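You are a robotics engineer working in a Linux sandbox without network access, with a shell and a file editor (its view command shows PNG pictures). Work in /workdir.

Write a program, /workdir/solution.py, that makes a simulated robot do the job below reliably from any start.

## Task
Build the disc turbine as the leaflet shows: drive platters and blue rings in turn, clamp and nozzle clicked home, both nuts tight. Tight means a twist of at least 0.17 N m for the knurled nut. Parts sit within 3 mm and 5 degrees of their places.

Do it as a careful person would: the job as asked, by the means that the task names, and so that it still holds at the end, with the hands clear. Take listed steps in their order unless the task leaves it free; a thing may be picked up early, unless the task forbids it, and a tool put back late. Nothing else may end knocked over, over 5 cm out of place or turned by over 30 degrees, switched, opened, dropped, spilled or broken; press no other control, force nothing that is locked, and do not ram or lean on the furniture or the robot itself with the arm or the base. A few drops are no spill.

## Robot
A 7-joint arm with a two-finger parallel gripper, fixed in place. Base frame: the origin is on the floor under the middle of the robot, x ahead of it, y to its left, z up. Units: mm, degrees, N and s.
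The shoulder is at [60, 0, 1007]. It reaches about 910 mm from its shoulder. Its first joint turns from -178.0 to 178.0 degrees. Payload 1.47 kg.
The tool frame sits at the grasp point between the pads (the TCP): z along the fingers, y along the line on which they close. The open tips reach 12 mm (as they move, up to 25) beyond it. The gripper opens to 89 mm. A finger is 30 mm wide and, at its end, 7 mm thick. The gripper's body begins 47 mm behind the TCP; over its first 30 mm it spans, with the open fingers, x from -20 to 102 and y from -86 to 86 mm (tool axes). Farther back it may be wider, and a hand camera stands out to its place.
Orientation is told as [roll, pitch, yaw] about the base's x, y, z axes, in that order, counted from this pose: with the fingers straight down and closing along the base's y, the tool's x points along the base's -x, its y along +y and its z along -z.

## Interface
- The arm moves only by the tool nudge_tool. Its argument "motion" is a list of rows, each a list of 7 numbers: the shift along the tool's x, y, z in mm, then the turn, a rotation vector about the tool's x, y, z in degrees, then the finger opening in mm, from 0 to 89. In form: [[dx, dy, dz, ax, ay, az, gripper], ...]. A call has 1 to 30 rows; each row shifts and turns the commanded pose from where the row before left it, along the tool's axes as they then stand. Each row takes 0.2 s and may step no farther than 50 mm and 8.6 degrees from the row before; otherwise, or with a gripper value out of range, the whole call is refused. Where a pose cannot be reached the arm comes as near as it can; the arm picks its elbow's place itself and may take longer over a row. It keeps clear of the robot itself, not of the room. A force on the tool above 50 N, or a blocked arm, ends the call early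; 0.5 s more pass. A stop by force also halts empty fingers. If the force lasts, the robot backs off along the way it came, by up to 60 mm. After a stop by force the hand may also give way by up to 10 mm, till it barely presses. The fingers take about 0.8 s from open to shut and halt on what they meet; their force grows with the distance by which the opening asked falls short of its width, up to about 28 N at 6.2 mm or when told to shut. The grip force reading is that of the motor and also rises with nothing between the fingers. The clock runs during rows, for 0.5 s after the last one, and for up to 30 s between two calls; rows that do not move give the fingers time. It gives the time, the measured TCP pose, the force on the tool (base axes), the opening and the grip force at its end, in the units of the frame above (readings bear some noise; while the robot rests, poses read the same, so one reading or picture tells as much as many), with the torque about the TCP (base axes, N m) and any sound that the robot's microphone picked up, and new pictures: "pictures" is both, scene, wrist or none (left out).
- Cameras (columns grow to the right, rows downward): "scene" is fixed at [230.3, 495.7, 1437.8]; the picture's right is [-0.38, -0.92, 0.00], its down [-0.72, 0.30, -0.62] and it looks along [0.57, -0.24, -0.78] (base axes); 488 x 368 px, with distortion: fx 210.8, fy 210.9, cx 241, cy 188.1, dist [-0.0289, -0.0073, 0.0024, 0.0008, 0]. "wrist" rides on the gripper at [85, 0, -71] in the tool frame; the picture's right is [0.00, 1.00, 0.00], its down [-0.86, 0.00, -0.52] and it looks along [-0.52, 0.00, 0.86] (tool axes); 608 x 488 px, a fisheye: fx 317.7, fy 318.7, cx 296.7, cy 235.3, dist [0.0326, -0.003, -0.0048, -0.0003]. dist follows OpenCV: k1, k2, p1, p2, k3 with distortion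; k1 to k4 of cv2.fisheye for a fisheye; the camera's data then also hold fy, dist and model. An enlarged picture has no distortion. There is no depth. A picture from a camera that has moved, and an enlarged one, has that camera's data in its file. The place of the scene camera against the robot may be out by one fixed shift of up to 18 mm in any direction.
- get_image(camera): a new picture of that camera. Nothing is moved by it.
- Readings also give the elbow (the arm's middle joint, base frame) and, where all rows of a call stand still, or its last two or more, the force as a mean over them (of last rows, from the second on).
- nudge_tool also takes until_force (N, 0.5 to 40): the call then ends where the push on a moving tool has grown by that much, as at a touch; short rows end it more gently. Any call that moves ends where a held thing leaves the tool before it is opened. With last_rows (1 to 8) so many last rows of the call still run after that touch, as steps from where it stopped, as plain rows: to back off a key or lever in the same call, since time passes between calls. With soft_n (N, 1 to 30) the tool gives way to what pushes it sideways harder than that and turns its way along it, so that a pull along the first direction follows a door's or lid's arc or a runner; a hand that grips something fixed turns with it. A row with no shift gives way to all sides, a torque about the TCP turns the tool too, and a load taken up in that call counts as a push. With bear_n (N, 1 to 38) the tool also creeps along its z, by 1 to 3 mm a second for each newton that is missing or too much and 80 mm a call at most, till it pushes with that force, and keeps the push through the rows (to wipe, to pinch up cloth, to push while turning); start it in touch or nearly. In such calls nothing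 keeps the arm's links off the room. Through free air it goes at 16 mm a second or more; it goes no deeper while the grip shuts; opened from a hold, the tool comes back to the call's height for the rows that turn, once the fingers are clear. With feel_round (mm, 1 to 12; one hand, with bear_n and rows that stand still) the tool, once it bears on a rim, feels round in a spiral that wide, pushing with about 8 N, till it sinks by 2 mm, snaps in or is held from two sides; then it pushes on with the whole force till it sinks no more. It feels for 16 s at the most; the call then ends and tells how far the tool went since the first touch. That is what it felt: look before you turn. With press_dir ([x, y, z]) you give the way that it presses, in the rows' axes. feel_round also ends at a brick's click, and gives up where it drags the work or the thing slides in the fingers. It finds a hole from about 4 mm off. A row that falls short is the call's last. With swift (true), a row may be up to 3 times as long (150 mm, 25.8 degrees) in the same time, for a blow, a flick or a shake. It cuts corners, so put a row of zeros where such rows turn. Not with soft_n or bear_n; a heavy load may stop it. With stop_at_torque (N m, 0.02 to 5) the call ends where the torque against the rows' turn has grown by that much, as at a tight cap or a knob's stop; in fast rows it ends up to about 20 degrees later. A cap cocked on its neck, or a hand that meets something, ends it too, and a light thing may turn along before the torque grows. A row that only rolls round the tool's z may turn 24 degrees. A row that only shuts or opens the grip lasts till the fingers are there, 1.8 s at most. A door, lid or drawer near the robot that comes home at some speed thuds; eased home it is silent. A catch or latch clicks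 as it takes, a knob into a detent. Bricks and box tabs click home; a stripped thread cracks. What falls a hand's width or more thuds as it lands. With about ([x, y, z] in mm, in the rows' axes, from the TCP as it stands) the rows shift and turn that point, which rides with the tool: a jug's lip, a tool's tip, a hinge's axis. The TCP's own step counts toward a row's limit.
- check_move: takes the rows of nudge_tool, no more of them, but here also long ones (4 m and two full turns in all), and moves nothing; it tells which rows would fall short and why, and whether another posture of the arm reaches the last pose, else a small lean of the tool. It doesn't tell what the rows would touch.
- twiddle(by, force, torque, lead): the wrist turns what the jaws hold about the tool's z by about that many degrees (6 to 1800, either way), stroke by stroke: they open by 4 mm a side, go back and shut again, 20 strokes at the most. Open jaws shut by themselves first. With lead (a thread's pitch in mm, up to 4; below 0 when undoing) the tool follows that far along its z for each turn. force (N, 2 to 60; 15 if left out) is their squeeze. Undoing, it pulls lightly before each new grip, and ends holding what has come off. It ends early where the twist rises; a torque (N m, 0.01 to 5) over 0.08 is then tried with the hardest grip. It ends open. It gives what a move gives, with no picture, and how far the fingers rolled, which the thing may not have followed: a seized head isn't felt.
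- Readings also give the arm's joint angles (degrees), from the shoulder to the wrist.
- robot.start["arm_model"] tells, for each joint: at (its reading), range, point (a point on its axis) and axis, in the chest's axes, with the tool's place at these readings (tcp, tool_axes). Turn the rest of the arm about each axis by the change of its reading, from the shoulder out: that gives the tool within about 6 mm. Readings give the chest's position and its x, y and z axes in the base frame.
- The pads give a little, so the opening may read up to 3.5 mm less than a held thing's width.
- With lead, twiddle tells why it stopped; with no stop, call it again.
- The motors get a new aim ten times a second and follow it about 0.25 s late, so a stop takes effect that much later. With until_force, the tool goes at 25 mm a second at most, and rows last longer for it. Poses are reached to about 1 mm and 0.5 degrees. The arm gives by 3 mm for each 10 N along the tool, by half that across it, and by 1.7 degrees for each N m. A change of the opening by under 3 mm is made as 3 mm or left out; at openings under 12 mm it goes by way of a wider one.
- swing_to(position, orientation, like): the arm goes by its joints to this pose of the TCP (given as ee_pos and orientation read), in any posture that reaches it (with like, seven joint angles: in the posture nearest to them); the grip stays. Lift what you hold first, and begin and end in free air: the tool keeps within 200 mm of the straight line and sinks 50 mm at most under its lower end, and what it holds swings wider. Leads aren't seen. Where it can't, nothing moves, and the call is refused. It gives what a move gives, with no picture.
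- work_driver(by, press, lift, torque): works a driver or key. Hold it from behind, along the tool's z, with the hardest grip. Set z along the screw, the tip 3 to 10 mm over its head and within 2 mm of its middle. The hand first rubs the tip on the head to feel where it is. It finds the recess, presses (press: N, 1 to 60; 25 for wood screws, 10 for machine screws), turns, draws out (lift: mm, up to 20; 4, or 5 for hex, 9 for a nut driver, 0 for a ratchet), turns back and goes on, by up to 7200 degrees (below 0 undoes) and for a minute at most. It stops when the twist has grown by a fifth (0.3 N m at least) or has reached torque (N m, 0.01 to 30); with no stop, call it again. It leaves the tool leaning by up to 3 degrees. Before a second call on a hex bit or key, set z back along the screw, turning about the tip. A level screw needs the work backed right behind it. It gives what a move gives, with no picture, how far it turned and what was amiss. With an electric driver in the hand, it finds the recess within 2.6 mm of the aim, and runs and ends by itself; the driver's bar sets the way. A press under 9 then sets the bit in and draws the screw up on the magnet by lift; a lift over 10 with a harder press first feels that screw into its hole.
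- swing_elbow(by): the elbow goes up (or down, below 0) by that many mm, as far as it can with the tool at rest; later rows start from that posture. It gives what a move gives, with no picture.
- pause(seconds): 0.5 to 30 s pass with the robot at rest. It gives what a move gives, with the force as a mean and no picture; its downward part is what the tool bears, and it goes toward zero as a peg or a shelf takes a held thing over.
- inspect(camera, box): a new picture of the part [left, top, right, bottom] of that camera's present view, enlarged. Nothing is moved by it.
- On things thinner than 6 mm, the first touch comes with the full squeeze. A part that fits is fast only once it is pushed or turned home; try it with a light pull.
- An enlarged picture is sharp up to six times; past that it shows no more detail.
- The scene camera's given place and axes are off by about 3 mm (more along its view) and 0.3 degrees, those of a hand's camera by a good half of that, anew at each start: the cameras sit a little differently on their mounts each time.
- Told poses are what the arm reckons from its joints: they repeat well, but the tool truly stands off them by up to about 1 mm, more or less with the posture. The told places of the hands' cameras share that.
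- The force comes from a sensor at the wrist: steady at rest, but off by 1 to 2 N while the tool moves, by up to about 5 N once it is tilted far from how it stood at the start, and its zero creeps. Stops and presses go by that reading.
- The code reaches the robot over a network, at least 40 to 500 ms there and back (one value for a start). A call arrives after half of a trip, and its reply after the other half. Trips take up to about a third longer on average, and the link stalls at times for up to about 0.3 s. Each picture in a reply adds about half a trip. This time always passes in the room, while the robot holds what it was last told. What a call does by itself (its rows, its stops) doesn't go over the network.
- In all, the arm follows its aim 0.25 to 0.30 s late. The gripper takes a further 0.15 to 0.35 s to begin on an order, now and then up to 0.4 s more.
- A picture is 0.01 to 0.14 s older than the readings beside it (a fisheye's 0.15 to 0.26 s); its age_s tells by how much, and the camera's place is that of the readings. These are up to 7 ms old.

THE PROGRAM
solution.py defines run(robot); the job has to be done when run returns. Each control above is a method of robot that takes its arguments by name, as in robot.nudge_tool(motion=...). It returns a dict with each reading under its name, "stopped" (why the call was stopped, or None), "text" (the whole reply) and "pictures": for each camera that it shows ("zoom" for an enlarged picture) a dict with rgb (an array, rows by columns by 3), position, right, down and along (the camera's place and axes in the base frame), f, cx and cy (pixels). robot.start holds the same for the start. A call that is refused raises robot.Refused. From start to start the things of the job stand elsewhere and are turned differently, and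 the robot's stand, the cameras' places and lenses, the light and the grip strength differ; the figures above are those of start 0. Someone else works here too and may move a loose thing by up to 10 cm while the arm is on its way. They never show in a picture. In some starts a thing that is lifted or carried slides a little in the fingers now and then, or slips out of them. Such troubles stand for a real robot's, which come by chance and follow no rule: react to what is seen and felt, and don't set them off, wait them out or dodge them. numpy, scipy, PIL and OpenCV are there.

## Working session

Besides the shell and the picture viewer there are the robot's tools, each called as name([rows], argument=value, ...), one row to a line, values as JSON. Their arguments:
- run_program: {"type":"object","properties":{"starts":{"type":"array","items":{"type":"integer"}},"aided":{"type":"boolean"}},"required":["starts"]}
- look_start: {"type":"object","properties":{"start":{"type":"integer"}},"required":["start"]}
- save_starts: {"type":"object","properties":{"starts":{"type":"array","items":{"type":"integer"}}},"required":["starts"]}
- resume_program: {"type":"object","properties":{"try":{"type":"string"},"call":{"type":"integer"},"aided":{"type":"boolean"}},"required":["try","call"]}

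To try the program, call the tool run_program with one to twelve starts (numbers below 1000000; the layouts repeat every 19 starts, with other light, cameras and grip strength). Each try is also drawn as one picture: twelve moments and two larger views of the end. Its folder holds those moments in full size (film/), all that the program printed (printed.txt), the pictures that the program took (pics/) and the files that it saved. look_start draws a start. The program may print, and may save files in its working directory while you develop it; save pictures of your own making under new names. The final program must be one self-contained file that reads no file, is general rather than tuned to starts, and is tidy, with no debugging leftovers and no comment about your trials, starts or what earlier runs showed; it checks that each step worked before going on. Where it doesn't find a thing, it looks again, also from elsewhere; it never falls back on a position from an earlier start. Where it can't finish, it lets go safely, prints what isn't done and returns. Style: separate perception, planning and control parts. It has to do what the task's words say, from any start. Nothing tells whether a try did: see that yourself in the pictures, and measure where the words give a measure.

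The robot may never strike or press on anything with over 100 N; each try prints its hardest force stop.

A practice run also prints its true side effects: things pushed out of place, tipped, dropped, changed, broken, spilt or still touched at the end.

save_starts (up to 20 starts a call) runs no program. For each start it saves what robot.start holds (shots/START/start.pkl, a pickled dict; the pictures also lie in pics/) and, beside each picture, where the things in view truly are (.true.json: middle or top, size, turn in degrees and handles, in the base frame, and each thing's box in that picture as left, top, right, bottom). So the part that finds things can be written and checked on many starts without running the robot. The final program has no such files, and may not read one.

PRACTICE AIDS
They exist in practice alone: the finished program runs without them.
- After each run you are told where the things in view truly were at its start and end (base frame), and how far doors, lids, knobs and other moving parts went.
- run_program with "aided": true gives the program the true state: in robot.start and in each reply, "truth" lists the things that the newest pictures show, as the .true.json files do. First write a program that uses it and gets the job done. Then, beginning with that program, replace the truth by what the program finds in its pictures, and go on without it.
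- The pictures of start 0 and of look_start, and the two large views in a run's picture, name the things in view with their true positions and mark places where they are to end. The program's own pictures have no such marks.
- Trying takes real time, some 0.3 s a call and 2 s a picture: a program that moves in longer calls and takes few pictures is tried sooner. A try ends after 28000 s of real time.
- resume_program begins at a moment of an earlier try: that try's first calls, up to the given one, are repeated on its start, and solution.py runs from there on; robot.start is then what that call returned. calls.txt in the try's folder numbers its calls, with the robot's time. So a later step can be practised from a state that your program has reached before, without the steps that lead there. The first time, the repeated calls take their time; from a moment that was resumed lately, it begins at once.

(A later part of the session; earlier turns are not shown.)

```bash
cd /workdir && cat src/a_head.py src/c_parts.py src/f_eyes.py
```

```text
"""Builds the disc turbine of the leaflet with one arm and its wrist camera.

Order: hub, five platters with four rings between them, clamp, casing, nozzle, cover, two nuts.
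Lengths are in mm, angles in degrees, forces in N. Poses are 4 x 4 matrices in the base frame.
"""
from contextlib import suppress
from dataclasses import dataclass
from functools import cached_property, lru_cache
from itertools import product

import cv2
import numpy as np
from scipy.spatial import cKDTree
from scipy.spatial.transform import Rotation

# ======================================================================================
# Geometry
# ======================================================================================

UP = np.array([0.0, 0.0, 1.0])
LEVEL = np.array([1.0, 1.0, 0.0])
FINGERS_DOWN = np.diag([-1.0, 1.0, -1.0])


def make_pose(position=(0, 0, 0), axes=None):
    pose = np.eye(4)
    pose[:3, 3] = position
    if axes is not None:
        pose[:3, :3] = axes
    return pose


def turn(vector):
    """Rotation matrix of a rotation vector given in degrees."""
    return Rotation.from_rotvec(np.asarray(vector, float), degrees=True).as_matrix()


def turn_vector(axes):
    return Rotation.from_matrix(axes).as_rotvec(degrees=True)


def upright(x, y, z, yaw=0.0):
    return make_pose((x, y, z), turn((0, 0, yaw)))


def shifted(pose, shift):
    return make_pose(pose[:3, 3] + shift, pose[:3, :3])


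def raised(pose, height):
    return shifted(pose, UP * height)


def inverse(pose):
    return make_pose(-pose[:3, :3].T @ pose[:3, 3], pose[:3, :3].T)


def between(start, end, share):
    rotation = turn(share * turn_vector(end[:3, :3] @ start[:3, :3].T))
    return make_pose(start[:3, 3] + share * (end[:3, 3] - start[:3, 3]), rotation @ start[:3, :3])


def nearest_on(way, pose):
    """The pose on the straight lines through some poses that lies nearest to another one."""
    def foot(start, end):
        line = end[:3, 3] - start[:3, 3]
        return between(start, end, np.clip((pose[:3, 3] - start[:3, 3]) @ line / (line @ line + 1e-9), 0, 1))

    return min(map(foot, way, way[1:]), key=lambda other: np.linalg.norm(other[:3, 3] - pose[:3, 3]))


def carry(pose, points):
    """Points of a frame, told in the frame in which that frame has the given pose."""
    return np.asarray(points, float) @ pose[:3, :3].T + pose[:3, 3]


def yaw_of(pose):
    return float(np.degrees(np.arctan2(pose[1, 0], pose[0, 0])))


def angle_between(a, b):
    return float(np.degrees(np.arccos(np.clip(unit(a) @ unit(b), -1, 1))))


def angle_about(axis, a, b):
    """The turn about an axis that brings a to b, both being square to it."""
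    return float(np.degrees(np.arctan2(np.cross(a, b) @ axis, a @ b)))


def tilt_of(part):
    return angle_between(part[:3, 2], UP)


def lean_of(tool):
    return angle_between(tool[:3, 2], -UP)


def wrap(angle, period=360.0):
    return (angle + period / 2) % period - period / 2


def heading(angle):
    return np.array([np.cos(np.radians(angle)), np.sin(np.radians(angle)), 0.0])


def unit(vectors):
    return vectors / (np.linalg.norm(vectors, axis=-1, keepdims=True) + 1e-12)


def flat_distance(a, b):
    return float(np.linalg.norm(a[:2, 3] - b[:2, 3]))


def around(span, step):
    return step * np.arange(-int(span / step), int(span / step) + 1)


def grid_of(*axes):
    """All combinations of the values given for shift x, y, z and turn x, y, z."""
    axes = (*axes, *[0.0] * (6 - len(axes)))
    return np.stack(np.meshgrid(*axes, indexing="ij"), -1).reshape(-1, 6).astype(float)


BENCH_HEIGHT = 740.0  # nominal; measured by touch before any part is picked up
PLATE_TOP, COLLAR_TOP, SPINDLE_TOP, STUD_TOP = 15.3, 18.8, 52.5, 78.3
STUD_X, INLET_Y = 52.0, -51.0
FLANGE_TOP, HUB_SHOULDER, HUB_TOP = 4.0, 31.5, 37.5
CASING_TOP, INLET_TOP, SPIGOT_LENGTH, COVER_THICKNESS = 44.7, 45.1, 8.5, 6.0
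THREAD_PITCH = 1.0
WIDEST_OPENING = 89.0


def ears(radius, web, height):
    return [solid for side in (-1, 1) for solid in (
        Tube(radius, 0, height, 3.6, at=(side * STUD_X, 0)),
        block(42 * side - 4, 42 * side + 4, -web, web, 0, height))]


@dataclass(frozen=True, eq=False)
class Kind:
    """What is known of one sort of part."""
    name: str
    count: int
    shape: Shape
    colour: str               # of the round face by which it is spotted
    face: tuple               # middle of that face
    face_radii: tuple
    width: float = 0.0        # between the fingers
    waist: float = 0.0        # height over its underside at which it is gripped
    tips: float = 0.0         # height down to which the finger tips may reach
    period: float = 0.0       # turn after which it looks the same; 0 if it is round
    grip_yaws: tuple = ()     # turns of the hand against the part; any if there are none
    ground: str = "bench"     # colour round its face
    rest: float = 0.0         # height over the bench at which it waits
    likeness: float = 0.45    # score from which an enlarged picture is taken to show it
    steady: float = 45.0      # tilt from which it still drops back onto its underside
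    flanks: tuple = ()        # headings in its own frame that may point down when a large part lies on its side

    @property
    def large(self):
        return self.shape.radius > 50

    @property
    def reversible(self):
        return len(self.shape.solids) == 1


BASE = Kind("base", 1, Shape(
    [block(-79.9, 79.9, -54.95, 54.95, 3.8, 13.7), Tube(10.6, PLATE_TOP, COLLAR_TOP),
     Tube(2.97, COLLAR_TOP, SPINDLE_TOP, chamfer=1.0),
     *(Tube(2.97, PLATE_TOP, STUD_TOP, at=(x, 0), chamfer=1.0) for x in (-STUD_X, STUD_X))], spacing=1.5),
    "brass", (0, 0, COLLAR_TOP), (0, 10.6), period=180, ground="grey", likeness=0.3)
HUB = Kind("hub", 1, Shape(
    [Tube(16.95, 0, FLANGE_TOP, 3.3), Tube(12.1, FLANGE_TOP, HUB_SHOULDER, 3.3, chamfer=1.8),
     Tube(7.0, HUB_SHOULDER, HUB_TOP, 3.3, chamfer=1.2)]),
    "steel", (0, 0, 6), (0, 16), width=24.2, waist=29.0, tips=10.0, steady=26)
PLATTER = Kind("platter", 5, Shape([Tube(32.47, 0, 1.55, 12.52)]),
               "grey", (0, 0, 1.5), (12.5, 32.5), width=65.0, waist=0.8, tips=-4.3, ground="wood", rest=21.0)
RING = Kind("ring", 4, Shape([Tube(16.97, 0, 4.0, 13.0)]),
            "blue", (0, 0, 3.5), (13, 17), width=34.0, waist=2.0, tips=-1.2, ground="wood", rest=18.0)
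CLAMP = Kind("clamp", 1, Shape([Tube(16.46, 0, 3.4, 13.0), Tube(16.46, 3.4, 9.0, 7.35)]),
             "red", (0, 0, 7), (7.3, 16.5), width=33.0, waist=5.0, tips=1.4)
CASING = Kind("casing", 1, Shape(
    [block(-8.9, 8.9, -58.9, -39.3, 0, 38.8), Tube(8.0, 38.8, INLET_TOP, 5.9, at=(0, INLET_Y))],
    clear=[Tube(39.95, 0, CASING_TOP, 35.0), *ears(9.0, 6.0, CASING_TOP)], spacing=2.0),
    "brass", (0, INLET_Y + 1, 30), (0, 10), width=80.0, waist=33.0, tips=22.0,
    period=360, grip_yaws=(45, 135, 225, 315), likeness=0.27, flanks=(53, 127, 223, 270, 317))
NOZZLE = Kind("nozzle", 1, Shape(
    [Tube(4.5, 0, SPIGOT_LENGTH), hexagon(14.0, SPIGOT_LENGTH, 17.5, 0.9), Tube(3.3, 17.5, 19.6),
     *(Tube(4.2, z, z + 4, 2.15, chamfer=0.85, rise=3.65) for z in (19.5, 23.5, 27.5))], spacing=0.7),
    "brass", (0, 0, 17), (0, 7.5), width=14.0, waist=16.0, tips=9.8,
    period=60, grip_yaws=tuple(range(0, 360, 60)), likeness=0.36, steady=6)
COVER = Kind("cover", 1, Shape(
    [Tube(39.95, 0, COVER_THICKNESS, 9.9), Tube(15.0, COVER_THICKNESS, 22.0, 9.9),
     *ears(9.95, 7.0, COVER_THICKNESS)], spacing=1.5),
    "dark", (0, 0, 6), (0, 40), width=30.0, waist=17.0, tips=8.5, period=180, likeness=0.4)
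NUT = Kind("nut", 2, Shape([Tube(6.2, 0, 10.0, 3.35), Tube(11.68, 10.0, 21.0, 3.35)], spacing=0.8),
           "brass", (0, 0, 18), (0, 11.7), width=23.4, waist=15.5, tips=10.0, likeness=0.41, steady=11)
KINDS = (BASE, CASING, COVER, PLATTER, RING, CLAMP, HUB, NUT, NOZZLE)


@dataclass(eq=False)
class Thing:
    """One part in one pose; the score tells how well the pictures bear that out."""
    kind: Kind
    pose: np.ndarray
    score: float = 0.0

    @property
    def face(self):
        return carry(self.pose, self.kind.face)

    @property
    def waist(self):
        return carry(self.pose, (0, 0, self.kind.waist))

    @property
    def points(self):
        return carry(self.pose, self.kind.shape.points)

    @property
    def seen(self):
        return self.score >= self.kind.likeness

    def overlaps(self, other):
        inside = other.kind.shape.contains(carry(inverse(other.pose) @ self.pose, self.kind.shape.skin))
        return inside.mean() > 0.2 or self.is_same(other)

    def is_same(self, other):
        return self.kind is other.kind and np.linalg.norm(self.waist - other.waist) < 3


def holder_points(things):
    """Points on the wooden board with pegs on which some platters or rings wait."""
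    kind, places = things[0].kind, np.array([thing.pose[:3, 3] for thing in things])
    middle, size, yaw = cv2.minAreaRect(np.float32(places[:, :2]))
    pose, (x, y) = upright(*middle, places[0, 2] - kind.rest, yaw), np.array(size) / 2 + kind.shape.radius + 7
    pegs = [Tube(radius, 9, kind.rest + height, at=place[:2])
            for place in carry(inverse(pose), places) for radius, height in ((16, 0), (12, 4))]
    return carry(pose, Shape([block(-x, x, -y, y, 0, 9), *pegs]).skin)


def tip_reach(opening):
    """How far the finger tips stand out beyond the TCP: the fingers swing on 55 mm links."""
    return float(np.sqrt(55.0 ** 2 - (35.5 - (WIDEST_OPENING - opening) / 2) ** 2) - 29.7)


@lru_cache(maxsize=None)
def hand_shape(opening):
    """Fingers, links and body of the gripper in the tool frame."""
    tip, solids = tip_reach(opening), [block(-40, 40, -62, 62, -130, -50)]
    for side in (-1, 1):
        for half, inner, outer, back, front in ((16, 0, 10, 48, -0.7), (18, 0, 24, 62, 48), (22, -8, 46, 90, 60)):
            span = sorted(side * (opening / 2 - 0.5 + y) for y in (inner, outer))
            solids.append(block(-half, half, *span, tip - back, tip - front))
    return Shape(solids, spacing=5.0)


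def attitudes_of(kind):
    """The ways in which a part may lie."""
    step, steepest = (10, 50) if kind.large else (15, 90 if kind.reversible else 180)
    found = []
    for tilt in range(0, steepest + 1, step):
        count = max(1, round(360 * np.sin(np.radians(tilt)) / step))
        for way in np.arange(count) * 360 / count:
            for spin in range(0, kind.period or 1, (8 if tilt else 4) if kind.large else 30):
                found.append(turn(heading(way) * tilt) @ turn(UP * (way + spin)))
    if kind.flanks:
        upsets = [180 * heading(0), *(90 * heading(flank + 90 + roll) for flank in kind.flanks for roll in (-4, 4))]
        found += [turn(UP * yaw) @ turn(upset) for upset in upsets for yaw in range(0, 360, 4)]
    return found


def settled(thing):
    """The same thing, told the right way up if it has none, and upright if it is nearly so."""
    middle = make_pose((0, 0, thing.kind.shape.height / 2))
    pose = thing.pose @ middle
    if thing.kind.reversible and tilt_of(pose) > 90:
        pose = pose @ make_pose(axes=turn((180, 0, 0)))
    if np.sin(np.radians(min(tilt_of(pose), 90))) * thing.kind.shape.radius < 0.8:
        pose = upright(*pose[:3, 3], yaw_of(pose))
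    return Thing(thing.kind, pose @ inverse(middle), thing.score)


def by_its_inlet(matcher, pose):
    """The casing's pose and its score: its clear body fits at any turn and either end up, so the inlet decides."""
    def brass(option):
        return sum(view.brass_within(CASING.shape, option) for view in matcher.views)

    options = []
    for end in (pose, pose @ make_pose(UP * CASING_TOP, turn((0, 180, 0)))):
        spun = max((end @ upright(0, 0, 0, spin) for spin in range(0, 360, 2)), key=brass)
        options.append(matcher.refine(matcher.refine(spun, ANYHOW), ANYHOW))
    best = max(options, key=lambda option: brass(option) * matcher.evidence(option))
    return best, matcher.score(best)


def find_stray(views, kind, point, span, heights, known):
    """A part that lies in any way within span of a point and is none of the known things."""
    matcher, cell = Matcher(views, kind.shape, blockers_near(point, known)), np.clip(kind.shape.radius / 16, 0.6, 2)
    slab = grid_of(around(span, cell), around(span, cell), around(6.1 * cell, cell))[:, :3] + point * LEVEL
    regions = [slab + UP * height for height in np.arange(heights[0] + 5 * cell, heights[1] + 6 * cell, 13 * cell)]
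    for fit in matcher.free_fits(attitudes_of(kind), regions, cell):
        thing = Thing(kind, *(by_its_inlet(matcher, fit[0]) if kind is CASING else fit))
        weakest = min(Matcher([view], kind.shape, matcher.blockers).score(thing.pose) for view in views)
        plausible = weakest > 0.6 * kind.likeness and thing.points[:, 2].min() > heights[0] - 3
        if plausible and not any(map(thing.overlaps, known)):
            return settled(thing)
    return Thing(kind, make_pose(point))


class Eyes:
    """Takes pictures with the wrist camera and measures things in them."""

    def __init__(self, robot, arm):
        self.robot, self.arm = robot, arm
        self.lens = View.of(robot.start["pictures"]["wrist"], np.eye(4), [])
        self.mount = inverse(arm.pose) @ self.lens.camera
        self.mount_error = np.eye(4)

    def view_of(self, picture):
        return View.of(picture, self.mount_error, [(hand_shape(round(self.arm.width)), self.arm.pose)])

    def whole(self):
        return self.view_of(self.robot.get_image(camera="wrist")["pictures"]["wrist"])

    def enlarged(self, points, margin=8.0):
        """An enlarged view of some points and a margin round them."""
        self.lens.camera = self.arm.pose @ self.mount
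        pixels, size = self.lens.project(points), np.array(self.lens.rgb.shape[1::-1])
        half = np.ptp(pixels, axis=0).max() / 2 + margin * self.lens.pixels_per_mm(points.mean(0))
        half = np.clip(half, 40, 0.42 * size.min())
        middle = np.clip((pixels.min(0) + pixels.max(0)) / 2, half, size - half)
        box = [int(value) for value in (*(middle - half), *(middle + half))]
        picture = self.robot.inspect(camera="wrist", box=box)["pictures"]["zoom"]
        return self.view_of(picture).reduced(points.mean(0), 6.0)

    def measure(self, thing, others, span, view=None, depth=0.0):
        """A resting thing as a new picture shows it, if it is within span, and in height within depth, of its pose."""
        view = view or self.enlarged(thing.points, span + 3)
        slack = UPRIGHT if depth else ON_BENCH if tilt_of(thing.pose) < 0.5 else NEARBY
        turns = around(3, 1) if thing.kind.large else around(30, 10) if thing.kind.period else [0]
        guesses = [thing.pose @ upright(0, 0, height, yaw) for yaw in turns for height in around(depth, 2)]
        matcher = Matcher([view], thing.kind.shape, blockers_near(thing.face, others))
        return Thing(thing.kind, *matcher.best_fit(guesses, grid_of(around(span, 1), around(span, 1)), slack, keep=2))

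    def measure_pushed(self, thing):
        """A large thing that has been pushed along the bench, roughly, from a whole picture."""
        guesses = [thing.pose @ upright(x, y, 0, yaw) for x, y in product(around(88, 44), repeat=2)
                   for yaw in around(88, 4) if np.hypot(x, y) < 110]
        matcher = Matcher([self.whole()], thing.kind.shape)
        return Thing(thing.kind, *matcher.best_fit(guesses, grid_of(around(21, 3), around(21, 3)), ON_BENCH,
                                                   tries=60, resolution=0.4, reaches=(5, 4, 3, 2, 1, 1)))

    def measure_held(self, kind, hold, span):
        """The part between the fingers, if it has slid by no more than span from its pose in the tool frame."""
        tool = self.arm.pose
        expected = tool @ hold
        view = self.enlarged(carry(expected, kind.shape.points), span + 4)
        matcher = Matcher([view], kind.shape, pivot=(0, 0, max(kind.tips, 0) + 1), axes=tool[:3, :3])
        spins = around(span, 2) if kind.large else around(3 * span, 6) if kind.period else [0]
        guesses = [matcher.changed(expected @ upright(0, 0, 0, spin), np.array([0, 0, 0, 0, swivel, 0]))
                   for spin in spins for swivel in around(3 * span - 6, 3)]
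        shifts = grid_of(around(span, 1), around(1, 1), around(span, 1))
        return Thing(kind, *matcher.best_fit(guesses, shifts, (2, 1, 0.5, 0.5, 2, 3), keep=2, tries=4))

    def measure_seated(self, kind, seat, depth, others):
        """A part that is on its pin or in its socket, at most depth short of its seat."""
        view = self.enlarged(carry(seat, kind.shape.points), 8 + depth / 4)
        yaws = around(30, 10) if kind is NOZZLE else (0, 180) if kind is CASING else (0,)
        guesses = [seat @ upright(0, 0, height, yaw) for yaw in yaws for height in np.arange(0, depth + 4, 7)]
        shifts = grid_of(around(1, 1), around(1, 1), around(3, 1))
        matcher = Matcher([view], kind.shape, blockers_near(seat[:3, 3], others))
        return Thing(kind, *matcher.best_fit(guesses, shifts, (1, 1, 3, 2, 2, 3)))
```

```bash
cd /workdir && cat src/e_fit.py src/h_arm.py src/i_scout.py
```

```text
# How far a fit may shift along x, y, z and turn about them.
ON_BENCH = (5, 5, 1, 0.02, 0.02, 10)
UPRIGHT = (5, 5, 5, 0.02, 0.02, 10)
NEARBY = (5, 5, 0.5, 1, 1, 10)
ANYHOW = (9, 9, 9, 20, 20, 20)


class Matcher:
    """Lays the edges of one shape onto the edges in some views."""

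    def __init__(self, views, shape, blockers=(), pivot=None, axes=np.eye(3)):
        """Poses are changed by shifts along the axes and by turns about them at the part's pivot."""
        self.views, self.shape, self.blockers, self.axes = list(views), shape, list(blockers), axes
        self.pivot = np.array((0, 0, shape.height / 2) if pivot is None else pivot, float)

    def reduced(self, pose, pixels_per_mm):
        views = [view.reduced(carry(pose, self.pivot), pixels_per_mm) for view in self.views]
        return Matcher(views, self.shape, self.blockers, self.pivot, self.axes)

    def changed(self, pose, change):
        pivot, rotation = carry(pose, self.pivot), turn(self.axes @ change[3:])
        return make_pose(pivot + self.axes @ change[:3] + rotation @ (pose[:3, 3] - pivot), rotation @ pose[:3, :3])

    def change_between(self, start, end):
        return np.r_[(carry(end, self.pivot) - carry(start, self.pivot)) @ self.axes,
                     turn_vector(end[:3, :3] @ start[:3, :3].T) @ self.axes]

    def support(self, pose):
        """From 0 to 1 for each visible edge point of the shape: how well the views bear it out."""
        found = []
        for view in self.views:
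            _, pixels, normals = view.edges_of(self.shape, pose, self.blockers)
            if len(pixels):
                play = max(0.8, 0.25 * view.pixels_per_mm(carry(pose, self.pivot)))
                offset, weight = view.nearest_edges(pixels, normals, 2.5 * play)
                found.extend(weight * np.exp(-0.5 * (offset / play) ** 2))
        return np.array(found)

    def score(self, pose):
        """From 0 to 1: the share of the shape's visible edges that the views bear out."""
        support = self.support(pose)
        return float(support.sum() / max(len(support), 0.15 * len(self.shape.points) * len(self.views)))

    def evidence(self, pose):
        """How many edge points fit beyond chance; unlike the score, it compares poses that show unlike much."""
        return float(np.sum(self.support(pose) - 0.1))

    def scan(self, pose, changes, keep=1):
        """The best of many small changes of a pose, as pairs of merit and pose."""
        pivot = carry(pose, self.pivot)
        rotations, shifts = turn(changes[:, 3:] @ self.axes.T), changes[:, :3] @ self.axes.T
        total, count = np.zeros(len(changes)), 10
        for view in self.views:
            points, _, normals = view.edges_of(self.shape, pose, self.blockers)
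            if len(points):
                every = 1 + len(points) // 250
                moved = np.einsum("cij,pj->pci", rotations, points[::every] - pivot) + pivot + shifts
                total += view.edge_strength(view.project(moved), normals[::every]).sum(0)
                count += len(moved)
        best = []
        for _ in range(keep):
            index = total.argmax()
            best.append((total[index] / count, self.changed(pose, changes[index])))
            total[np.linalg.norm((changes - changes[index]) * (1, 1, 1, 0.2, 0.2, 0.2), axis=1) < 2.1] = -1
        return best

    def equations(self, view, pose, reach):
        """Edge points, the directions in which they should move, by how many mm, and weights."""
        points, pixels, normals = view.edges_of(self.shape, pose, self.blockers)
        if not len(points):
            return points, points, np.zeros(0), np.zeros(0)
        scale = view.pixels_per_mm(carry(pose, self.pivot))
        reach = max(1.5, reach * scale)
        offset, weight = view.nearest_edges(pixels, normals, reach)
        pull = np.stack([((view.project(points + 0.01 * axis) - pixels) * normals).sum(1) for axis in np.eye(3)], 1)
        noise = np.hypot(1.0 / scale, 0.25)
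        return points, pull * 100 / scale, offset / scale, weight / (1 + (3 * offset / reach) ** 2) / noise ** 2

    def leverage(self, points, pull, pose):
        moment = np.cross(points - carry(pose, self.pivot), pull)
        return np.c_[pull @ self.axes, np.radians(moment @ self.axes)]

    def refine(self, pose, slack, reaches=(1.5, 1.0, 0.7, 0.5, 0.35), expected=None):
        """Least-squares fit; slack tells how far each of the six values may stray from the expected pose."""
        expected = pose if expected is None else expected
        stiffness = np.diag(1.0 / np.square(slack))
        for reach in reaches:
            left, right = stiffness.copy(), stiffness @ self.change_between(pose, expected)
            for view in self.views:
                points, pull, offset, weight = self.equations(view, pose, reach)
                rows = self.leverage(points, pull, pose)
                left += rows.T @ (rows * weight[:, None])
                right += rows.T @ (offset * weight)
            pose = self.changed(pose, np.linalg.solve(left, right))
        return pose

    def best_of(self, poses, slack, **options):
        """Refines each pose and gives the best with its score."""
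        fits = [self.refine(pose, slack, **options) for pose in poses]
        return max(((pose, self.score(pose)) for pose in fits), key=lambda fit: fit[1])

    def best_fit(self, guesses, changes, slack, keep=1, tries=3, resolution=1.3, **options):
        """Scans round each guess, refines the most promising poses and gives the best with its score."""
        coarse = self.reduced(guesses[0], resolution)
        leads = [lead for guess in guesses for lead in coarse.scan(guess, changes, keep)]
        leads.sort(key=lambda lead: -lead[0])
        return self.best_of([pose for _, pose in leads[:tries]], slack, **options)

    def free_fits(self, attitudes, regions, cell):
        """Likely poses, the best first, and their scores, from each attitude on each place of some small regions."""
        def posed(place, axes):
            return make_pose(place - axes @ self.pivot, axes)

        coarse, finer = (self.reduced(make_pose(regions[0].mean(0)), fineness / cell) for fineness in (1, 2))
        maps, leads = [view.edge_maps(self.blockers) for view in coarse.views], []
        for places in regions:
            middle, pixels = places.mean(0), [np.rint(view.project(places)).astype(int) for view in coarse.views]
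            for axes in attitudes:
                merit = np.prod([view.response(edges, self.shape, posed(middle, axes), middle, at)
                                 for view, edges, at in zip(coarse.views, maps, pixels)], 0)
                leads.append((merit.max(), posed(places[merit.argmax()], axes)))
        leads.sort(key=lambda lead: -lead[0])
        poses = [finer.refine(pose, ANYHOW, cell * np.array([2.5, 2, 1.5, 1, 1])) for _, pose in leads[:60]]
        poses = [self.refine(self.refine(pose, ANYHOW), ANYHOW) for pose in sorted(poses, key=finer.evidence)[-14:]]
        return [(pose, self.score(pose)) for pose in sorted(poses, key=self.evidence, reverse=True)]


def calibrate_camera(views, sightings, bench):
    """The error of the camera's mount and the base itself, from sightings of the base from several sides."""
    told = [view.camera for view in views]
    matcher = Matcher([view.corrected(np.eye(4)) for view in views], BASE.shape)
    rows = np.vstack([np.c_[np.eye(3)[:, :2], -camera[:3, :3]] for camera in told])
    seen = np.concatenate([base.pose[:3, 3] - UP * bench for base in sightings])
    x, y, *shift = np.linalg.lstsq(rows, seen, rcond=None)[0]
    base_pose, error = upright(x, y, bench, yaw_of(sightings[0].pose)), np.r_[shift, 0, 0, 0]
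    stiffness = np.diag(1.0 / np.square([20, 20, 0.001, 0.003, 0.003, 10, 2, 2, 3, 0.08, 0.08, 0.08]))
    for reach in (1.5, 1.0, 0.7, 0.5, 0.5):
        left, right = stiffness.copy(), stiffness @ np.r_[np.zeros(6), -error]
        for view, camera in zip(matcher.views, told):
            view.camera = camera @ make_pose(error[:3], turn(error[3:]))
            points, pull, offset, weight = matcher.equations(view, base_pose, reach)
            axes = view.camera[:3, :3]
            rows = np.c_[matcher.leverage(points, pull, base_pose),
                         -pull @ axes, -np.radians(np.cross(points - view.eye, pull) @ axes)]
            left += rows.T @ (rows * weight[:, None])
            right += rows.T @ (offset * weight)
        change = np.linalg.solve(left, right)
        base_pose, error = matcher.changed(base_pose, change[:6]), error + change[6:]
    return make_pose(error[:3], turn(error[3:])), Thing(BASE, base_pose, matcher.score(base_pose))


# ======================================================================================
# Control
# ======================================================================================

class Setback(Exception):
    """Something did not go as planned, and may be tried again."""


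class Defeat(Exception):
    """The job cannot be finished."""


class Arm:
    """Moves the hand and keeps its latest readings. Its aim is the pose that was last commanded."""

    def __init__(self, robot, space):
        self.robot, self.space, self.reply = robot, space, robot.start
        self.aim, self.opening, self.sounds = self.pose, WIDEST_OPENING, ""

    @property
    def pose(self):
        axes = Rotation.from_euler("xyz", self.reply["orientation"], degrees=True).as_matrix() @ FINGERS_DOWN
        return make_pose(self.reply["ee_pos"], axes)

    @property
    def side(self):
        return self.space.side_of(self.aim)

    @property
    def width(self):
        return float(np.clip(self.reply["width"], 0, WIDEST_OPENING))

    @property
    def force(self):
        return np.array(self.reply.get("mean force", self.reply["wrist_force"]), float)

    @property
    def twist(self):
        """The torque that resists a clockwise turn of the upright hand."""
        return float(self.reply["ft_torque"][2])

    @property
    def joints(self):
        return self.reply["joint angles"]

    @property
    def clicked(self):
        """Whether a catch was heard to take, and not to let go again."""
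        return self.sounds.rfind("snap") > self.sounds.rfind("pop")

    def holds(self, kind):
        return abs(self.width - kind.width) < 4 and "left the tool" not in str(self.reply["stopped"])

    def call(self, control, **arguments):
        try:
            self.reply = control(**arguments)
        except self.robot.Refused as refusal:
            raise Setback(refusal) from None
        self.sounds += f" {self.reply.get('heard', '')}"

    def follow(self, poses, openings=None, **options):
        """Runs through the poses; gives the reason for stopping early, or an empty text."""
        openings = openings or [self.opening] * len(poses)
        for first in range(0, len(poses), 30):
            way = [self.aim, *poses[first:first + 30]]
            steps = [inverse(a) @ b for a, b in zip(way, way[1:])]
            rows = [[*step[:3, 3], *turn_vector(step[:3, :3]), opening]
                    for step, opening in zip(steps, openings[first:])]
            self.call(self.robot.nudge_tool, motion=np.round(rows, 5).tolist(), **options)
            self.aim, self.opening = way[-1], rows[-1][-1]
            reason = self.reply["stopped"] or next((key for key in self.reply if key.startswith("out of reach")), "")
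            if reason:
                self.aim = nearest_on(way, self.pose) if "row's line" in reason else self.pose
                return reason
        return ""

    def run(self, poses, rest=2):
        """Runs through free air, and stands still for some rows so that pictures are sharp."""
        reason = self.follow(poses + poses[-1:] * rest)
        if reason:
            raise Setback(reason)
        self.aim = between(self.aim, self.pose, 0.2)

    def rise(self, rest=0):
        self.run(straight(self.aim, over(self.aim), 25, gentle=True), rest)

    def travel(self, goal, stride=45):
        self.run(self.space.route(self.aim, goal, stride))

    def probe(self, *legs, force=6.0):
        """Feels its way along straight legs, each given as its end and its stride; tells whether it touched."""
        poses = [self.aim]
        for goal, stride in legs:
            poses += straight(poses[-1], goal, stride)
        reason = self.follow(poses[1:], until_force=force)
        if reason and "force" not in reason:
            raise Setback(reason)
        return bool(reason)

    def lower(self, goal, *legs, force=6.0):
        """Comes straight down towards a pose, by legs that end at heights over it; gives the height reached."""
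        above = raised(goal, self.aim[2, 3] - goal[2, 3])
        legs = [(raised(goal, height), stride) for height, stride in legs if goal[2, 3] + height < above[2, 3]]
        self.probe((above, 4.9), *legs, force=force)
        return self.pose[2, 3] - goal[2, 3]

    def ease_off(self):
        """Takes the load off whatever the hand presses on."""
        if np.linalg.norm(self.aim[:3, 3] - self.pose[:3, 3]) > 1.5:
            self.follow(straight(self.aim, self.pose, 4.0))

    def wipe(self, shift):
        """Moves sideways while bearing down lightly."""
        self.follow(straight(self.aim, shifted(self.aim, shift), 3.0), bear_n=4.0, until_force=12.0)
        self.aim = self.pose

    def grip(self, opening):
        self.follow([self.aim], [float(opening)])

    def swing_to(self, goal):
        """Goes to an upright pose in free air, with the elbow up."""
        orientation = Rotation.from_matrix(goal[:3, :3] @ FINGERS_DOWN).as_euler("xyz", degrees=True)
        like = [self.space.polar(goal)[0], 0, 0, 110, 0, 70, self.space.side_of(goal) - 180]
        self.call(self.robot.swing_to, position=goal[:3, 3].tolist(), orientation=orientation.tolist(), like=like)
        self.aim = self.pose

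    def unwind(self, towards, limit=60.0):
        """Brings the elbow back up, facing a place, if the arm has twisted by more than the limit."""
        if max(abs(self.joints[2]), abs(self.joints[4]) - 1.5 * lean_of(self.aim)) >= limit or self.joints[5] < 0:
            azimuth, _ = self.space.polar(towards)
            home = self.space.pose_at(azimuth, 490, TRAVEL_HEIGHT + 100, np.clip(self.side, 90, 270))
            self.follow(self.space.route(self.aim, home, 40))
            self.swing_to(home)


ARCS = ((490, 90), (530, 270), (380, 60), (420, 300))  # from which to look over the bench: radius and hand's side
FARTHEST = 840.0  # from the shoulder; the hand cannot take what lies beyond


class Scout:
    """Moves the camera about to learn what stands where."""

    def __init__(self, arm, eyes, planner):
        self.arm, self.eyes, self.planner = arm, eyes, planner
        self.space, self.layout = planner.space, planner.layout
        self.first_top = None

    def lookouts(self, radius, side):
        azimuths = sorted(range(-60, 101, 20), reverse=self.space.polar(self.arm.pose)[0] > 20)
        return [self.space.pose_at(azimuth, radius, TRAVEL_HEIGHT + 70, side, 10) for azimuth in azimuths]

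    def sweep(self, radius, side):
        """Whole pictures from an arc over the bench."""
        self.arm.opening, views = WIDEST_OPENING, []
        for lookout in self.lookouts(radius, side):
            with suppress(Setback):
                self.arm.travel(lookout)
            views.append(self.eyes.whole())
        return views

    def survey(self):
        """Finds the turbine's base, calibrates the camera on it, and finds the parts."""
        self.arm.swing_to(raised(self.lookouts(*ARCS[0])[0], 30))
        for arc in ARCS:
            views = self.sweep(*arc)
            for base in find_things(TopView(views), BASE, BENCH_HEIGHT)[:3]:
                with suppress(Setback):
                    self.calibrate(base)
                    return self.take_stock(TopView([view.corrected(self.eyes.mount_error) for view in views]))
                self.arm.rise()
        raise Defeat("the turbine's base was not found")

    def take_stock(self, top):
        """Enters the waiting parts and the free bench into the layout."""
        layout, self.first_top = self.layout, top
        for kind in KINDS[1:]:
            found = find_things(top, kind, layout.bench, layout.things())[:kind.count]
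            layout.loose += [thing for thing in found if thing.score > LEAST_LEAD]
            if kind.rest and found and found[0].score > SURE_LEAD:
                layout.holders.append(holder_points([thing for thing in found if thing.score > SURE_LEAD]))
        layout.homes = np.array([thing.pose[:3, 3] for thing in layout.things() if thing.score > SURE_LEAD])
        layout.bench_map = BenchMap(top, layout.bench, layout.things(), self.space.shoulder)

    def calibrate(self, base):
        """Measures the base from four sides and by touch; this also tells how the camera sits on its mount."""
        self.arm.unwind(base.pose, 0)
        (azimuth, radius), views, sightings = self.space.polar(base.pose), [], []
        self.arm.opening = WIDEST_OPENING
        for side in (45, 115, 245, 315):
            self.arm.travel(self.space.pose_at(azimuth, np.clip(radius - 20, 280, 625), TRAVEL_HEIGHT, side))
            views.append(self.eyes.enlarged(base.points))
            sightings.append(self.eyes.measure(base, [], 12.0, views[-1], depth=14.0))
            if not sightings[-1].seen:
                raise Setback("this is not the base")
        _, base = calibrate_camera(views, sightings, BENCH_HEIGHT)
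        if not base.seen:
            raise Setback("the views of the base disagree")
        self.layout.bench = self.feel_bench(base.pose)
        self.eyes.mount_error, self.layout.base = calibrate_camera(views, sightings, self.layout.bench)

    def feel_bench(self, base_pose):
        """The height of the bench, from a touch on the base's plate."""
        spot = min((self.space.polar(base_pose @ upright(0, y, 0)) for y in (-37, 37)), key=lambda polar: polar[1])
        self.arm.opening = 14.0
        height = PLATE_TOP + tip_reach(self.arm.opening)
        touch = self.space.pose_at(*spot, BENCH_HEIGHT + height, 300)
        self.arm.travel(over(touch))
        if not self.arm.probe((raised(touch, 12), 4.9), (raised(touch, -10), 1.0), force=3.0):
            raise Setback("the base was not felt")
        bench = self.arm.pose[2, 3] - height
        self.arm.rise()
        return bench

    def track_base(self, held):
        """Measures the base anew past a held part; tells whether it still stands about where it stood."""
        base = self.layout.base
        view, others = self.eyes.enlarged(base.points), [*self.layout.things()[1:], held]
        near, wide = (self.eyes.measure(base, others, span, view) for span in (0, 5))
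        fresh = wide if wide.score > near.score + 0.15 else near
        if not fresh.seen:
            fresh = self.eyes.measure(self.eyes.measure_pushed(base), [held], 9.0)
        if fresh.seen:
            self.layout.base = Thing(BASE, upright(*fresh.pose[:2, 3], self.layout.bench, yaw_of(fresh.pose)), 1.0)
        return flat_distance(base.pose, self.layout.base.pose) < 6

    def examine(self, kind, point, span):
        """Looks from two sides for a part that lies in any way near a point."""
        heights, reach = self.layout.bench + np.array([0, 85]), span + kind.shape.radius
        corners = grid_of((-reach, reach), (-reach, reach), heights)[:, :3] + point * LEVEL
        self.arm.opening, views = WIDEST_OPENING, []
        self.arm.unwind(make_pose(point))
        for tool in self.planner.viewpoints(point)[::1 if self.arm.side < 180 else -1]:
            with suppress(Setback):
                self.arm.travel(tool)
            views.append(self.eyes.enlarged(corners, 0))
        return find_stray(views, kind, point, span, heights, self.layout.things())

    def leads(self, kind, last_place):
        """Yields places where a part may be, the likeliest first, and how far off each may be."""
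        if last_place is not None:
            yield last_place, 55.0 if kind.large else 35.0
        span, visited = 55.0 if kind is CASING else 22.0, []
        for arc in ARCS:
            top = TopView(self.sweep(*arc), self.first_top.white)
            self.arm.unwind(self.layout.base.pose, 0)
            known = [thing for thing in self.layout.things() if thing.score > SURE_LEAD or thing.kind is kind]
            points = likely_places(top, self.first_top, kind, self.layout.bench, known)
            if last_place is not None:
                points.sort(key=lambda point: np.linalg.norm((point - last_place) * LEVEL) > 160)
            for place in map(make_pose, points):
                fresh = all(flat_distance(place, other) > span / 2 for other in visited)
                if fresh and self.space.polar(place)[1] < FARTHEST:
                    visited.append(place)
                    yield place[:3, 3], span

    def search(self, kind, last_place):
        """Finds a part that is not where it should be."""
        for point, span in self.leads(kind, last_place):
            thing = self.examine(kind, point, span)
            if thing.seen:
                return thing
        raise Defeat(f"the {kind.name} was not found")
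```

```bash
cd /workdir && cat dev/e9.py dev/wrap.py dev/tstray.py dev/smoke.py dev/mk.sh dev/sub.py
```

```text
_full = run
def run(robot):
    global ARCS, ATTEMPTS
    import os
    s = int(os.environ.get('S9') or os.getcwd().split('start')[-1]); rng = np.random.default_rng(s)
    if s >= 100: return _full(robot)
    ARCS, ATTEMPTS = ARCS[:1], 6
    b = Builder(robot); a = b.arm; pl = b.planner
    b.scout.survey()
    st = {q.name: q for q in b.steps}
    b.steps = [st['casing']]; th = b.locate(st['casing'])
    a.opening = 89.0; a.travel(over(pl.best_grasp(th, b.layout.seat_of(st['casing']), a.side).tool))
    try: th = b.sight(th, 9.0); a.call(robot.pause, seconds=1)
    except Setback: th = b.scout.search(CASING, th.waist)
    rate = pl.rating(89)
    def at(line, lean):
        down = -UP; return pl.bite(th, np.column_stack([np.cross(line, down), line, down]) @ turn((0, lean, 0)), 741, 0)[0]
    for _ in range(2):
      tool = min((at(l, -28) for l in pl.closing_lines(th)), key=lambda t: rate(t) + rate(raised(t, 50) @ make_pose(axes=turn((0, 85, 0)))))
      try: a.travel(over(tool)); a.lower(tool, (45, 4.9)); b.sight(th, 3.0); b.close_on(th, tool); a.rise(); break
      except Setback: b.release(); a.rise(); th = b.scout.search(CASING, th.waist)
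    a.run(straight(a.aim, a.aim @ make_pose(axes=turn((0, 85, 0))), 20))
    a.probe((raised(a.aim, -110), 4.0), force=3.0); b.release(); a.call(robot.pause, seconds=2); b.eyes.whole()
    place = b.last_place
    if s == 54:
        th = b.scout.search(CASING, place); b.tip_up(Thing(CASING, th.pose @ make_pose(UP * 44.7, turn((180, 0, 0))))); place = b.last_place; b.eyes.whole()
    loc = b.locate
    def locate(step):
        if b.last_place is None and step.kind is CASING: b.last_place = place
        return loc(step)
    b.locate = locate
    b.complete(st['casing'])
    state = {'n': None}; follow = a.follow
    def dropping(poses, openings=None, **o):
        if state['n'] is not None and b.held and len(poses) > 3:
            state['n'] -= 1
            if state['n'] < 0:
                state['n'] = None
                k = min(int(rng.integers(6, 9)), len(poses) - 1)
                follow(poses[:k + 2], ([a.opening] * (k - 1) + [opening_for(b.held.kind)] * 3)[:len(poses)], **o)
                a.call(robot.pause, seconds=2); b.eyes.whole()
                print(f'drop: at {a.pose[:3,3].round()}')
                return 'dropped for the test'
        return follow(poses, openings, **o)
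    a.follow = dropping
    for name in ('nozzle', 'cover'):
        state['n'] = int(rng.choice([0, 1]))
        b.steps = [st[name]]
        try: b.complete(st[name])
        except Defeat as e: print('defeat:', e); b.withdraw()


# ---------------- development wrapper ----------------
import pickle as _pk, time as _tm, re as _re, traceback as _tb
np.set_printoptions(precision=2, suppress=True, linewidth=200)
_LOG, _IMS = [], []
_STD = ('time_s','ee_pos','orientation','wrist_force','ft_torque','width','grip_force','joint angles','elbow','chest','joints allow')
_TR = {}
def _truth(r):
    out = []
    for t in r.get('truth') or []:
        if 'centre' not in t: continue
        p = np.array([*t['centre'], t.get('tilt', 0)], float); old = _TR.setdefault(t['name'], [])
        if not any(np.linalg.norm(q - p) < 1.5 for q in old):
            old.append(p)
            if len(_LOG) > 24: out.append(f"{t['name']} {p.astype(int).tolist()} y{t.get('yaw')}")
    if out: print('       truth', '; '.join(out))
class _Proxy:
    def __init__(s, r): s._r = r; s.start = r.start; s.Refused = r.Refused; _LOG.append(('start', {}, s._slim(r.start)))
    def _slim(s, r):
        r = dict(r); r['pictures'] = {k: {**p, 'rgb': cv2.imencode('.png', p['rgb'])[1]} for k, p in (r.get('pictures') or {}).items()}
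        return r
    def __getattr__(s, name):
        f = getattr(s._r, name)
        def call(**kw):
            _t = _tm.time(); r = f(**kw); _t = _tm.time() - _t; _LOG.append((name, kw, s._slim(r)))
            a = {k: (len(v) if k == 'motion' else np.round(v, 2).tolist() if not isinstance(v, str) else v) for k, v in kw.items()}
            extra = ' | '.join(l for l in r['text'].splitlines() if l.strip() and not l.startswith(_STD))
            if name in ('inspect', 'get_image'): print(f'#{len(_LOG)-1} r{_t:.0f} {name}'); _truth(r)
            elif 'ee_pos' not in r: print(f'#{len(_LOG)-1} {name} {a} {extra}')
            else: print(f"#{len(_LOG)-1} r{_t:.0f} {name} {a} t={r.get('time_s')} p={r['ee_pos']} o={r['orientation']} F={r['wrist_force']} T={r['ft_torque']} w={r['width']} g={r['grip_force']} J={np.rint(r['joint angles']).astype(int).tolist()} {extra}")
            return r
        return call
def _spy(name):
    f = getattr(Matcher, name)
    def g(self, guesses, *a, **k):
        pose, score = f(self, guesses, *a, **k)
        if len(self.views) == 1 and self.views[0].fisheye is None:
            nm = next((q.name for q in KINDS if q.shape is self.shape), '?')
            d = self.change_between(guesses[len(guesses)//2], pose)
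            print(f'     fit {nm} score {score:.2f} at {pose[:3,3]} yaw {yaw_of(pose):.1f} tilt {tilt_of(pose):.1f} change {d}')
            _IMS.append(cv2.resize(overlay(self.views[0], [(self.shape, pose)], 2, False, self.blockers, f'#{len(_LOG)-1} {nm} {score:.2f}'), (400, 400), interpolation=cv2.INTER_AREA))
        return pose, score
    setattr(Matcher, name, g)
_spy('best_fit')
_cal = calibrate_camera
def calibrate_camera(*a):
    e, b = _cal(*a); print('     mount', e[:3,3], turn_vector(e[:3,:3]), 'base', b.pose[:3,3], round(yaw_of(b.pose), 2), round(b.score, 2)); return e, b
def _after(obj, name, show):
    f = getattr(obj, name)
    def g(self, *a, **k):
        t = _tm.time(); r = f(self, *a, **k); show(self, a, r, _tm.time() - t); return r
    setattr(obj, name, g)
_complete = Builder.complete
def _c(self, step): print('==', step.name); return _complete(self, step)
Builder.complete = _c
_after(Arm, 'lower', lambda s, a, r, t: print('   lower', (s.pose[:3,3] - a[0][:3,3]).round(1)))
_after(Builder, 'sight_on_seat', lambda s, a, r, t: print('   error', r.pose[:3,3] - s.layout.seat_of(a[0])[:3,3], round(tilt_of(r.pose), 1)))
_after(Scout, 'take_stock', lambda s, a, r, t: print('   stock', ' '.join(f'{q.kind.name[:3]}{q.pose[:2,3].round().astype(int).tolist()}{q.score:.2f}' for q in s.layout.things())))
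_after(Planner, 'grasps', lambda s, a, r, t: print(f'   grasps {len(r)} cost {r[0].cost:.1f} lean {lean_of(r[0].tool):.0f} side {s.space.side_of(r[0].tool):.0f} {t:.1f}s'))
_after(Planner, 'dragging', lambda s, a, r, t: print('drag:', r[0][:3,3].round(), r[1].round()))
_stray, _STRAYS = find_stray, []
def find_stray(views, kind, point, span, heights, known):
    t = _tm.time(); r = _stray(views, kind, point, span, heights, known)
    print(f'   stray {kind.name} near {point.round()} score {r.score:.2f} mid {carry(r.pose, (0,0,kind.shape.height/2))} tilt {tilt_of(r.pose):.0f} {_tm.time()-t:.0f}s')
    _STRAYS.append(dict(call=len(_LOG)-1, views=[(cv2.imencode('.png', v.rgb)[1], v.focal, v.centre, v.camera, v.blockers[0][1]) for v in views], kind=kind.name, point=point, span=span, heights=heights, known=[(q.kind.name, q.pose, q.score) for q in known], truth=[t for e in _LOG[-4:] for t in e[2].get('truth') or []]))
    for v in views: _IMS.append(cv2.resize(overlay(v, [(kind.shape, r.pose)], 2, False, blockers_near(point, known), f'#{len(_LOG)-1} stray {kind.name} {r.score:.2f}'), (400, 400), interpolation=cv2.INTER_AREA))
    return r
_run = run
def run(robot):
    t0 = _tm.time()
    try: _run(_Proxy(robot))
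    except Exception: print(_tb.format_exc())
    finally:
        _pk.dump(_LOG, open('log.pkl', 'wb')); _pk.dump(_STRAYS, open('strays.pkl', 'wb'))
        for i in range(0, len(_IMS), 20): sheet(_IMS[i:i+20], f'fits{i//20}.jpg', 5, 400)
        print(" "*1990, "real", round(_tm.time()-t0), "calls", len(_LOG))
exec(open('/workdir/dev/lib.py').read())
K={k.name:k for k in KINDS}; ims=[]
for a in sys.argv[1:]:
    d,_,ns=a.partition(':'); S=pickle.load(open(f'/workdir/runs/{d}/strays.pkl','rb'))
    for n in (map(int,ns.split(',')) if ns else range(len(S))):
        s=S[n]; t0=time.time(); k=K[s['kind']]
        V=[View(cv2.imdecode(rgb,1),f,c,None,cam,[(hand_shape(89),tool)]) for rgb,f,c,cam,tool in s['views']]
        known=[Thing(K[a],b,c) for a,b,c in s['known']]
        r=find_stray(V,k,s['point'],s['span'],s['heights'],known)
        tr={(*t['centre'],t.get('tilt')) for t in s['truth'] if t['name'].endswith(k.name) and np.hypot(*(np.array(t['centre'][:2])-s['point'][:2]))<s['span']*1.5 and not any(q.kind is k and np.linalg.norm(carry(q.pose,(0,0,k.shape.height/2))-t['centre'])<2.5 for q in known)}
        print(d,n,k.name,s['point'].round(),f'{r.score:.2f}',carry(r.pose,(0,0,k.shape.height/2)).round(1),round(tilt_of(r.pose)),'truth',tr,f'{time.time()-t0:.0f}s',flush=True)
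        ims+=[overlay(v,[(k.shape,r.pose)],2,bool(os.environ.get('CROP')),blockers_near(s['point'],known),f'{n} {k.name} {r.score:.2f}') for v in V]
sheet(ims,'/tmp/a.png',min(len(ims),int(os.environ.get('C',4))),int(os.environ.get('S',380)))
"""Runs solution.py against a crude stand-in: recorded pictures for the survey, then fits that always agree."""
import sys,pickle,os,numpy as np,cv2,runpy
d=sys.argv[1]; L=pickle.load(open(f'/workdir/runs/{d}/log.pkl','rb'))
for _,_,r in L:
    for p in r['pictures'].values(): p['rgb']=cv2.imdecode(p['rgb'],1)
os.makedirs('/tmp/smoke_start114',exist_ok=True); os.chdir('/tmp/smoke_start114')
G={'__name__':'__main__'}; exec(compile(open('/workdir/solution.py').read(),'solution.py','exec'),G); globals().update({k:v for k,v in G.items() if k[0]!='_'})
rng=np.random.default_rng(int(sys.argv[2]) if len(sys.argv)>2 else 0); P=float(sys.argv[3]) if len(sys.argv)>3 else 0
B=[]; init=Builder.__init__
def _i(s,r): init(s,r); B.append(s)
Builder.__init__=_i
class Fake:
    class Refused(Exception): pass
    def __init__(s):
        s.start=L[0][2]; s.w=89; s.set(s.start['ee_pos'],s.start['orientation'])
        s.whole=[r for n,_,r in L if n=='get_image'][:9]; s.zoom=[r for n,_,r in L if n=='inspect'][:4]; s.i=s.j=0
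    def set(s,p,o): s.T=make_pose(p,Rotation.from_euler('xyz',o,degrees=True).as_matrix()@FINGERS_DOWN)
    def reply(s,stopped=None,**k):
        return {**s.start,'pictures':{},'truth':[],'ee_pos':s.T[:3,3].round(1).tolist(),'orientation':Rotation.from_matrix(s.T[:3,:3]@FINGERS_DOWN).as_euler('xyz',degrees=True).round(1).tolist(),'width':s.w,'stopped':stopped,'text':'','joint angles':[0,0,0,110,0,70,B[0].arm.side-180],**k}
    def swing_to(s,position,orientation,like): s.set(position,orientation); return s.reply()
    def pause(s,seconds): return s.reply()
    def get_image(s,camera): s.i+=1; return s.whole[(s.i-1)%9]
    def inspect(s,camera,box): s.j+=1; return s.zoom[(s.j-1)%4]
    def nudge_tool(s,motion,until_force=None,stop_at_torque=None,bear_n=None):
        assert 1<=len(motion)<=30
        for r in motion:
            assert np.linalg.norm(r[:3])<=50 and (np.linalg.norm(r[3:6])<=8.6 or np.hypot(*r[3:5])<1e-3 and abs(r[5])<=24) and 0<=r[6]<=89,r
            s.T=s.T@make_pose(r[:3],turn(r[3:6])); s.w=max(r[6],B[0].steps[0].kind.width-.2) if B[0].steps else r[6]
            if until_force and r[6]==14 and s.T[2,3]<740+15.3+tip_reach(14): return s.reply('force')
        if B[0].layout.bench_map and rng.random()<P: return s.reply('blocked')
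        return s.reply('torque' if stop_at_torque else None,**({'heard':'snap'} if len(motion)==2 and not until_force else {}))
bf,ff=Matcher.best_fit,Matcher.free_fits
def _bf(s,g,*a,**k):
    if not B[0].layout.bench_map: return bf(s,g,*a,**k)
    return g[0] if len(a)>1 and a[1]==(1,1,3,2,2,3) else g[len(g)//2],(.8 if rng.random()>P else .1)
Matcher.best_fit=_bf; _sc=Matcher.score; Matcher.score=lambda s,p: .8 if B[0].layout.bench_map else _sc(s,p)
Matcher.free_fits=lambda s,a,regions,cell:[(make_pose(regions[0].mean(0)*LEVEL+UP*775,a[rng.integers(len(a))] if rng.random()<.4 else None),.8 if rng.random()<.8 else .1)]
run(Fake())
#!/bin/bash
# mk.sh dev [extra files] | final
cd /workdir
if [ "$1" = final ]; then cat src/[a-y]_*.py > solution.py; else shift; cat src/[a-y]_*.py dev/draw.py "$@" dev/wrap.py > solution.py; fi
python3 -c "import solution" && wc -l solution.py; rm -rf __pycache__
def sub(f,*pairs):
    p='/workdir/src/'+f; s=open(p).read()
    for a,*m,b in pairs:
        assert a in s,(f,a)
        if m: i=s.index(a); s=s[:i]+b+s[s.index(m[0],i):]
        else: s=s.replace(a,b)
    open(p,'w').write(s)
```

```bash
cd /workdir && cat dev/lib.py dev/draw.py dev/pics.py; python3 dev/tstray.py 023_start53
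```

```text
import sys,pickle,glob,time,os
for f in sorted(glob.glob('/workdir/src/[a-y]_*.py')): exec(compile(open(f).read(),f,'exec'))
from PIL import Image
def rpy(p,o): return make_pose(p,Rotation.from_euler('xyz',o,degrees=True).as_matrix()@FINGERS_DOWN)
exec(open('/workdir/dev/draw.py').read())
np.set_printoptions(precision=2, suppress=True, linewidth=200)
def load_log(d):
    L=pickle.load(open(f'/workdir/runs/{d}/log.pkl','rb')); out=[]; last=None
    for n,k,r in L:
        if 'ee_pos' in r: last=r
        for c,p in r.get('pictures',{}).items():
            if c!='scene':
                p['rgb']=cv2.imdecode(p['rgb'],1); p['tool']=(last['ee_pos'],last['orientation']); p['width']=last['width']; p['truth']=r.get('truth') or []
        out.append((n,k,r))
    return out
def view_of(p,err=np.eye(4)): return View.of(p,err,[(hand_shape(round(p.get('width',89))),rpy(*p['tool']))])
def surveys():
    for f in sorted(glob.glob('/workdir/runs/007*/survey.pkl')): yield f.split('/')[-2],pickle.load(open(f,'rb'))
    for f in sorted(glob.glob('/workdir/runs/*/log.pkl')):
        d=f.split('/')[-2]; c=f'/workdir/runs/{d}/survey.pkl'
        if d<'009': continue
        if not os.path.exists(c):
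            L=load_log(d); P=[r['pictures']['wrist'] for n,k,r in L[:21] if n=='get_image']
            pickle.dump(P if len(P)==9 and L[1][0]=='swing_to' else None,open(c,'wb'))
        P=pickle.load(open(c,'rb'))
        if P: yield d,P
def overlay(v,items,scale=1,crop=False,blockers=(),text=''):
    im=cv2.resize(v.rgb,None,fx=scale,fy=scale,interpolation=cv2.INTER_CUBIC); al=[np.zeros((0,2))]
    for k,(sh,po) in enumerate(items):
        _,px,_=v.edges_of(sh,po,blockers); al.append(px)
        for u in px: cv2.circle(im,(int(((u[0]+.5)*scale-.5)*16),int(((u[1]+.5)*scale-.5)*16)),12,(0,255,0),-1,cv2.LINE_AA,4)
    al=np.vstack(al)
    if crop and len(al):
        c=(al.min(0)+al.max(0))/2*scale; h=int((al.max(0)-al.min(0)).max()*.62*scale)+10
        im=cv2.getRectSubPix(im,(2*h,2*h),tuple(map(float,c)))
    if text:
        im=cv2.resize(im,(640,640),interpolation=cv2.INTER_AREA); cv2.putText(im,text,(4,22),0,.7,(255,0,255),2)
    return im
def sheet(ims,out,cols=4,size=490):
    from PIL import Image
    ims=[cv2.resize(i,(size,size),interpolation=cv2.INTER_AREA) for i in ims]
    while len(ims)%cols: ims.append(ims[0]*0)
    Image.fromarray(np.vstack([np.hstack(ims[i:i+cols]) for i in range(0,len(ims),cols)])).save(out)
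exec(open('/workdir/dev/lib.py').read())
ims=[]
for a in sys.argv[1:]:
    d,ns=a.split(':'); L=pickle.load(open(f'/workdir/runs/{d}/log.pkl','rb'))
    for n in ns.split(','):
        while not L[int(n)][2]['pictures']: n=str(int(n)+1)
        p=list(L[int(n)][2]['pictures'].values())[0]; im=cv2.imdecode(p['rgb'],1).copy(); cv2.putText(im,n,(4,24),0,.8,(255,0,255),2); ims.append(im)
sheet(ims,'/tmp/a.png',min(len(ims),int(os.environ.get('C',3))),int(os.environ.get('S',420)))
023_start53 0 casing [ 452. -115.  791.] 0.30 [ 452.5 -122.2  785.9] 90 truth {(460.0, -121.0, 780.0, 90)} 140s
023_start53 1 casing [ 463. -184.  786.] 0.00 [ 463.  -183.8  808.2] 0 truth {(468.0, -165.0, 780.0, 90)} 166s
023_start53 2 casing [ 498. -170.  745.] 0.00 [ 498.  -170.   767.8] 0 truth {(468.0, -165.0, 780.0, 90)} 179s
Still running in the background as job /tmp/bash_jobs.1000/b8979e6a1eee (pid 17102).
```

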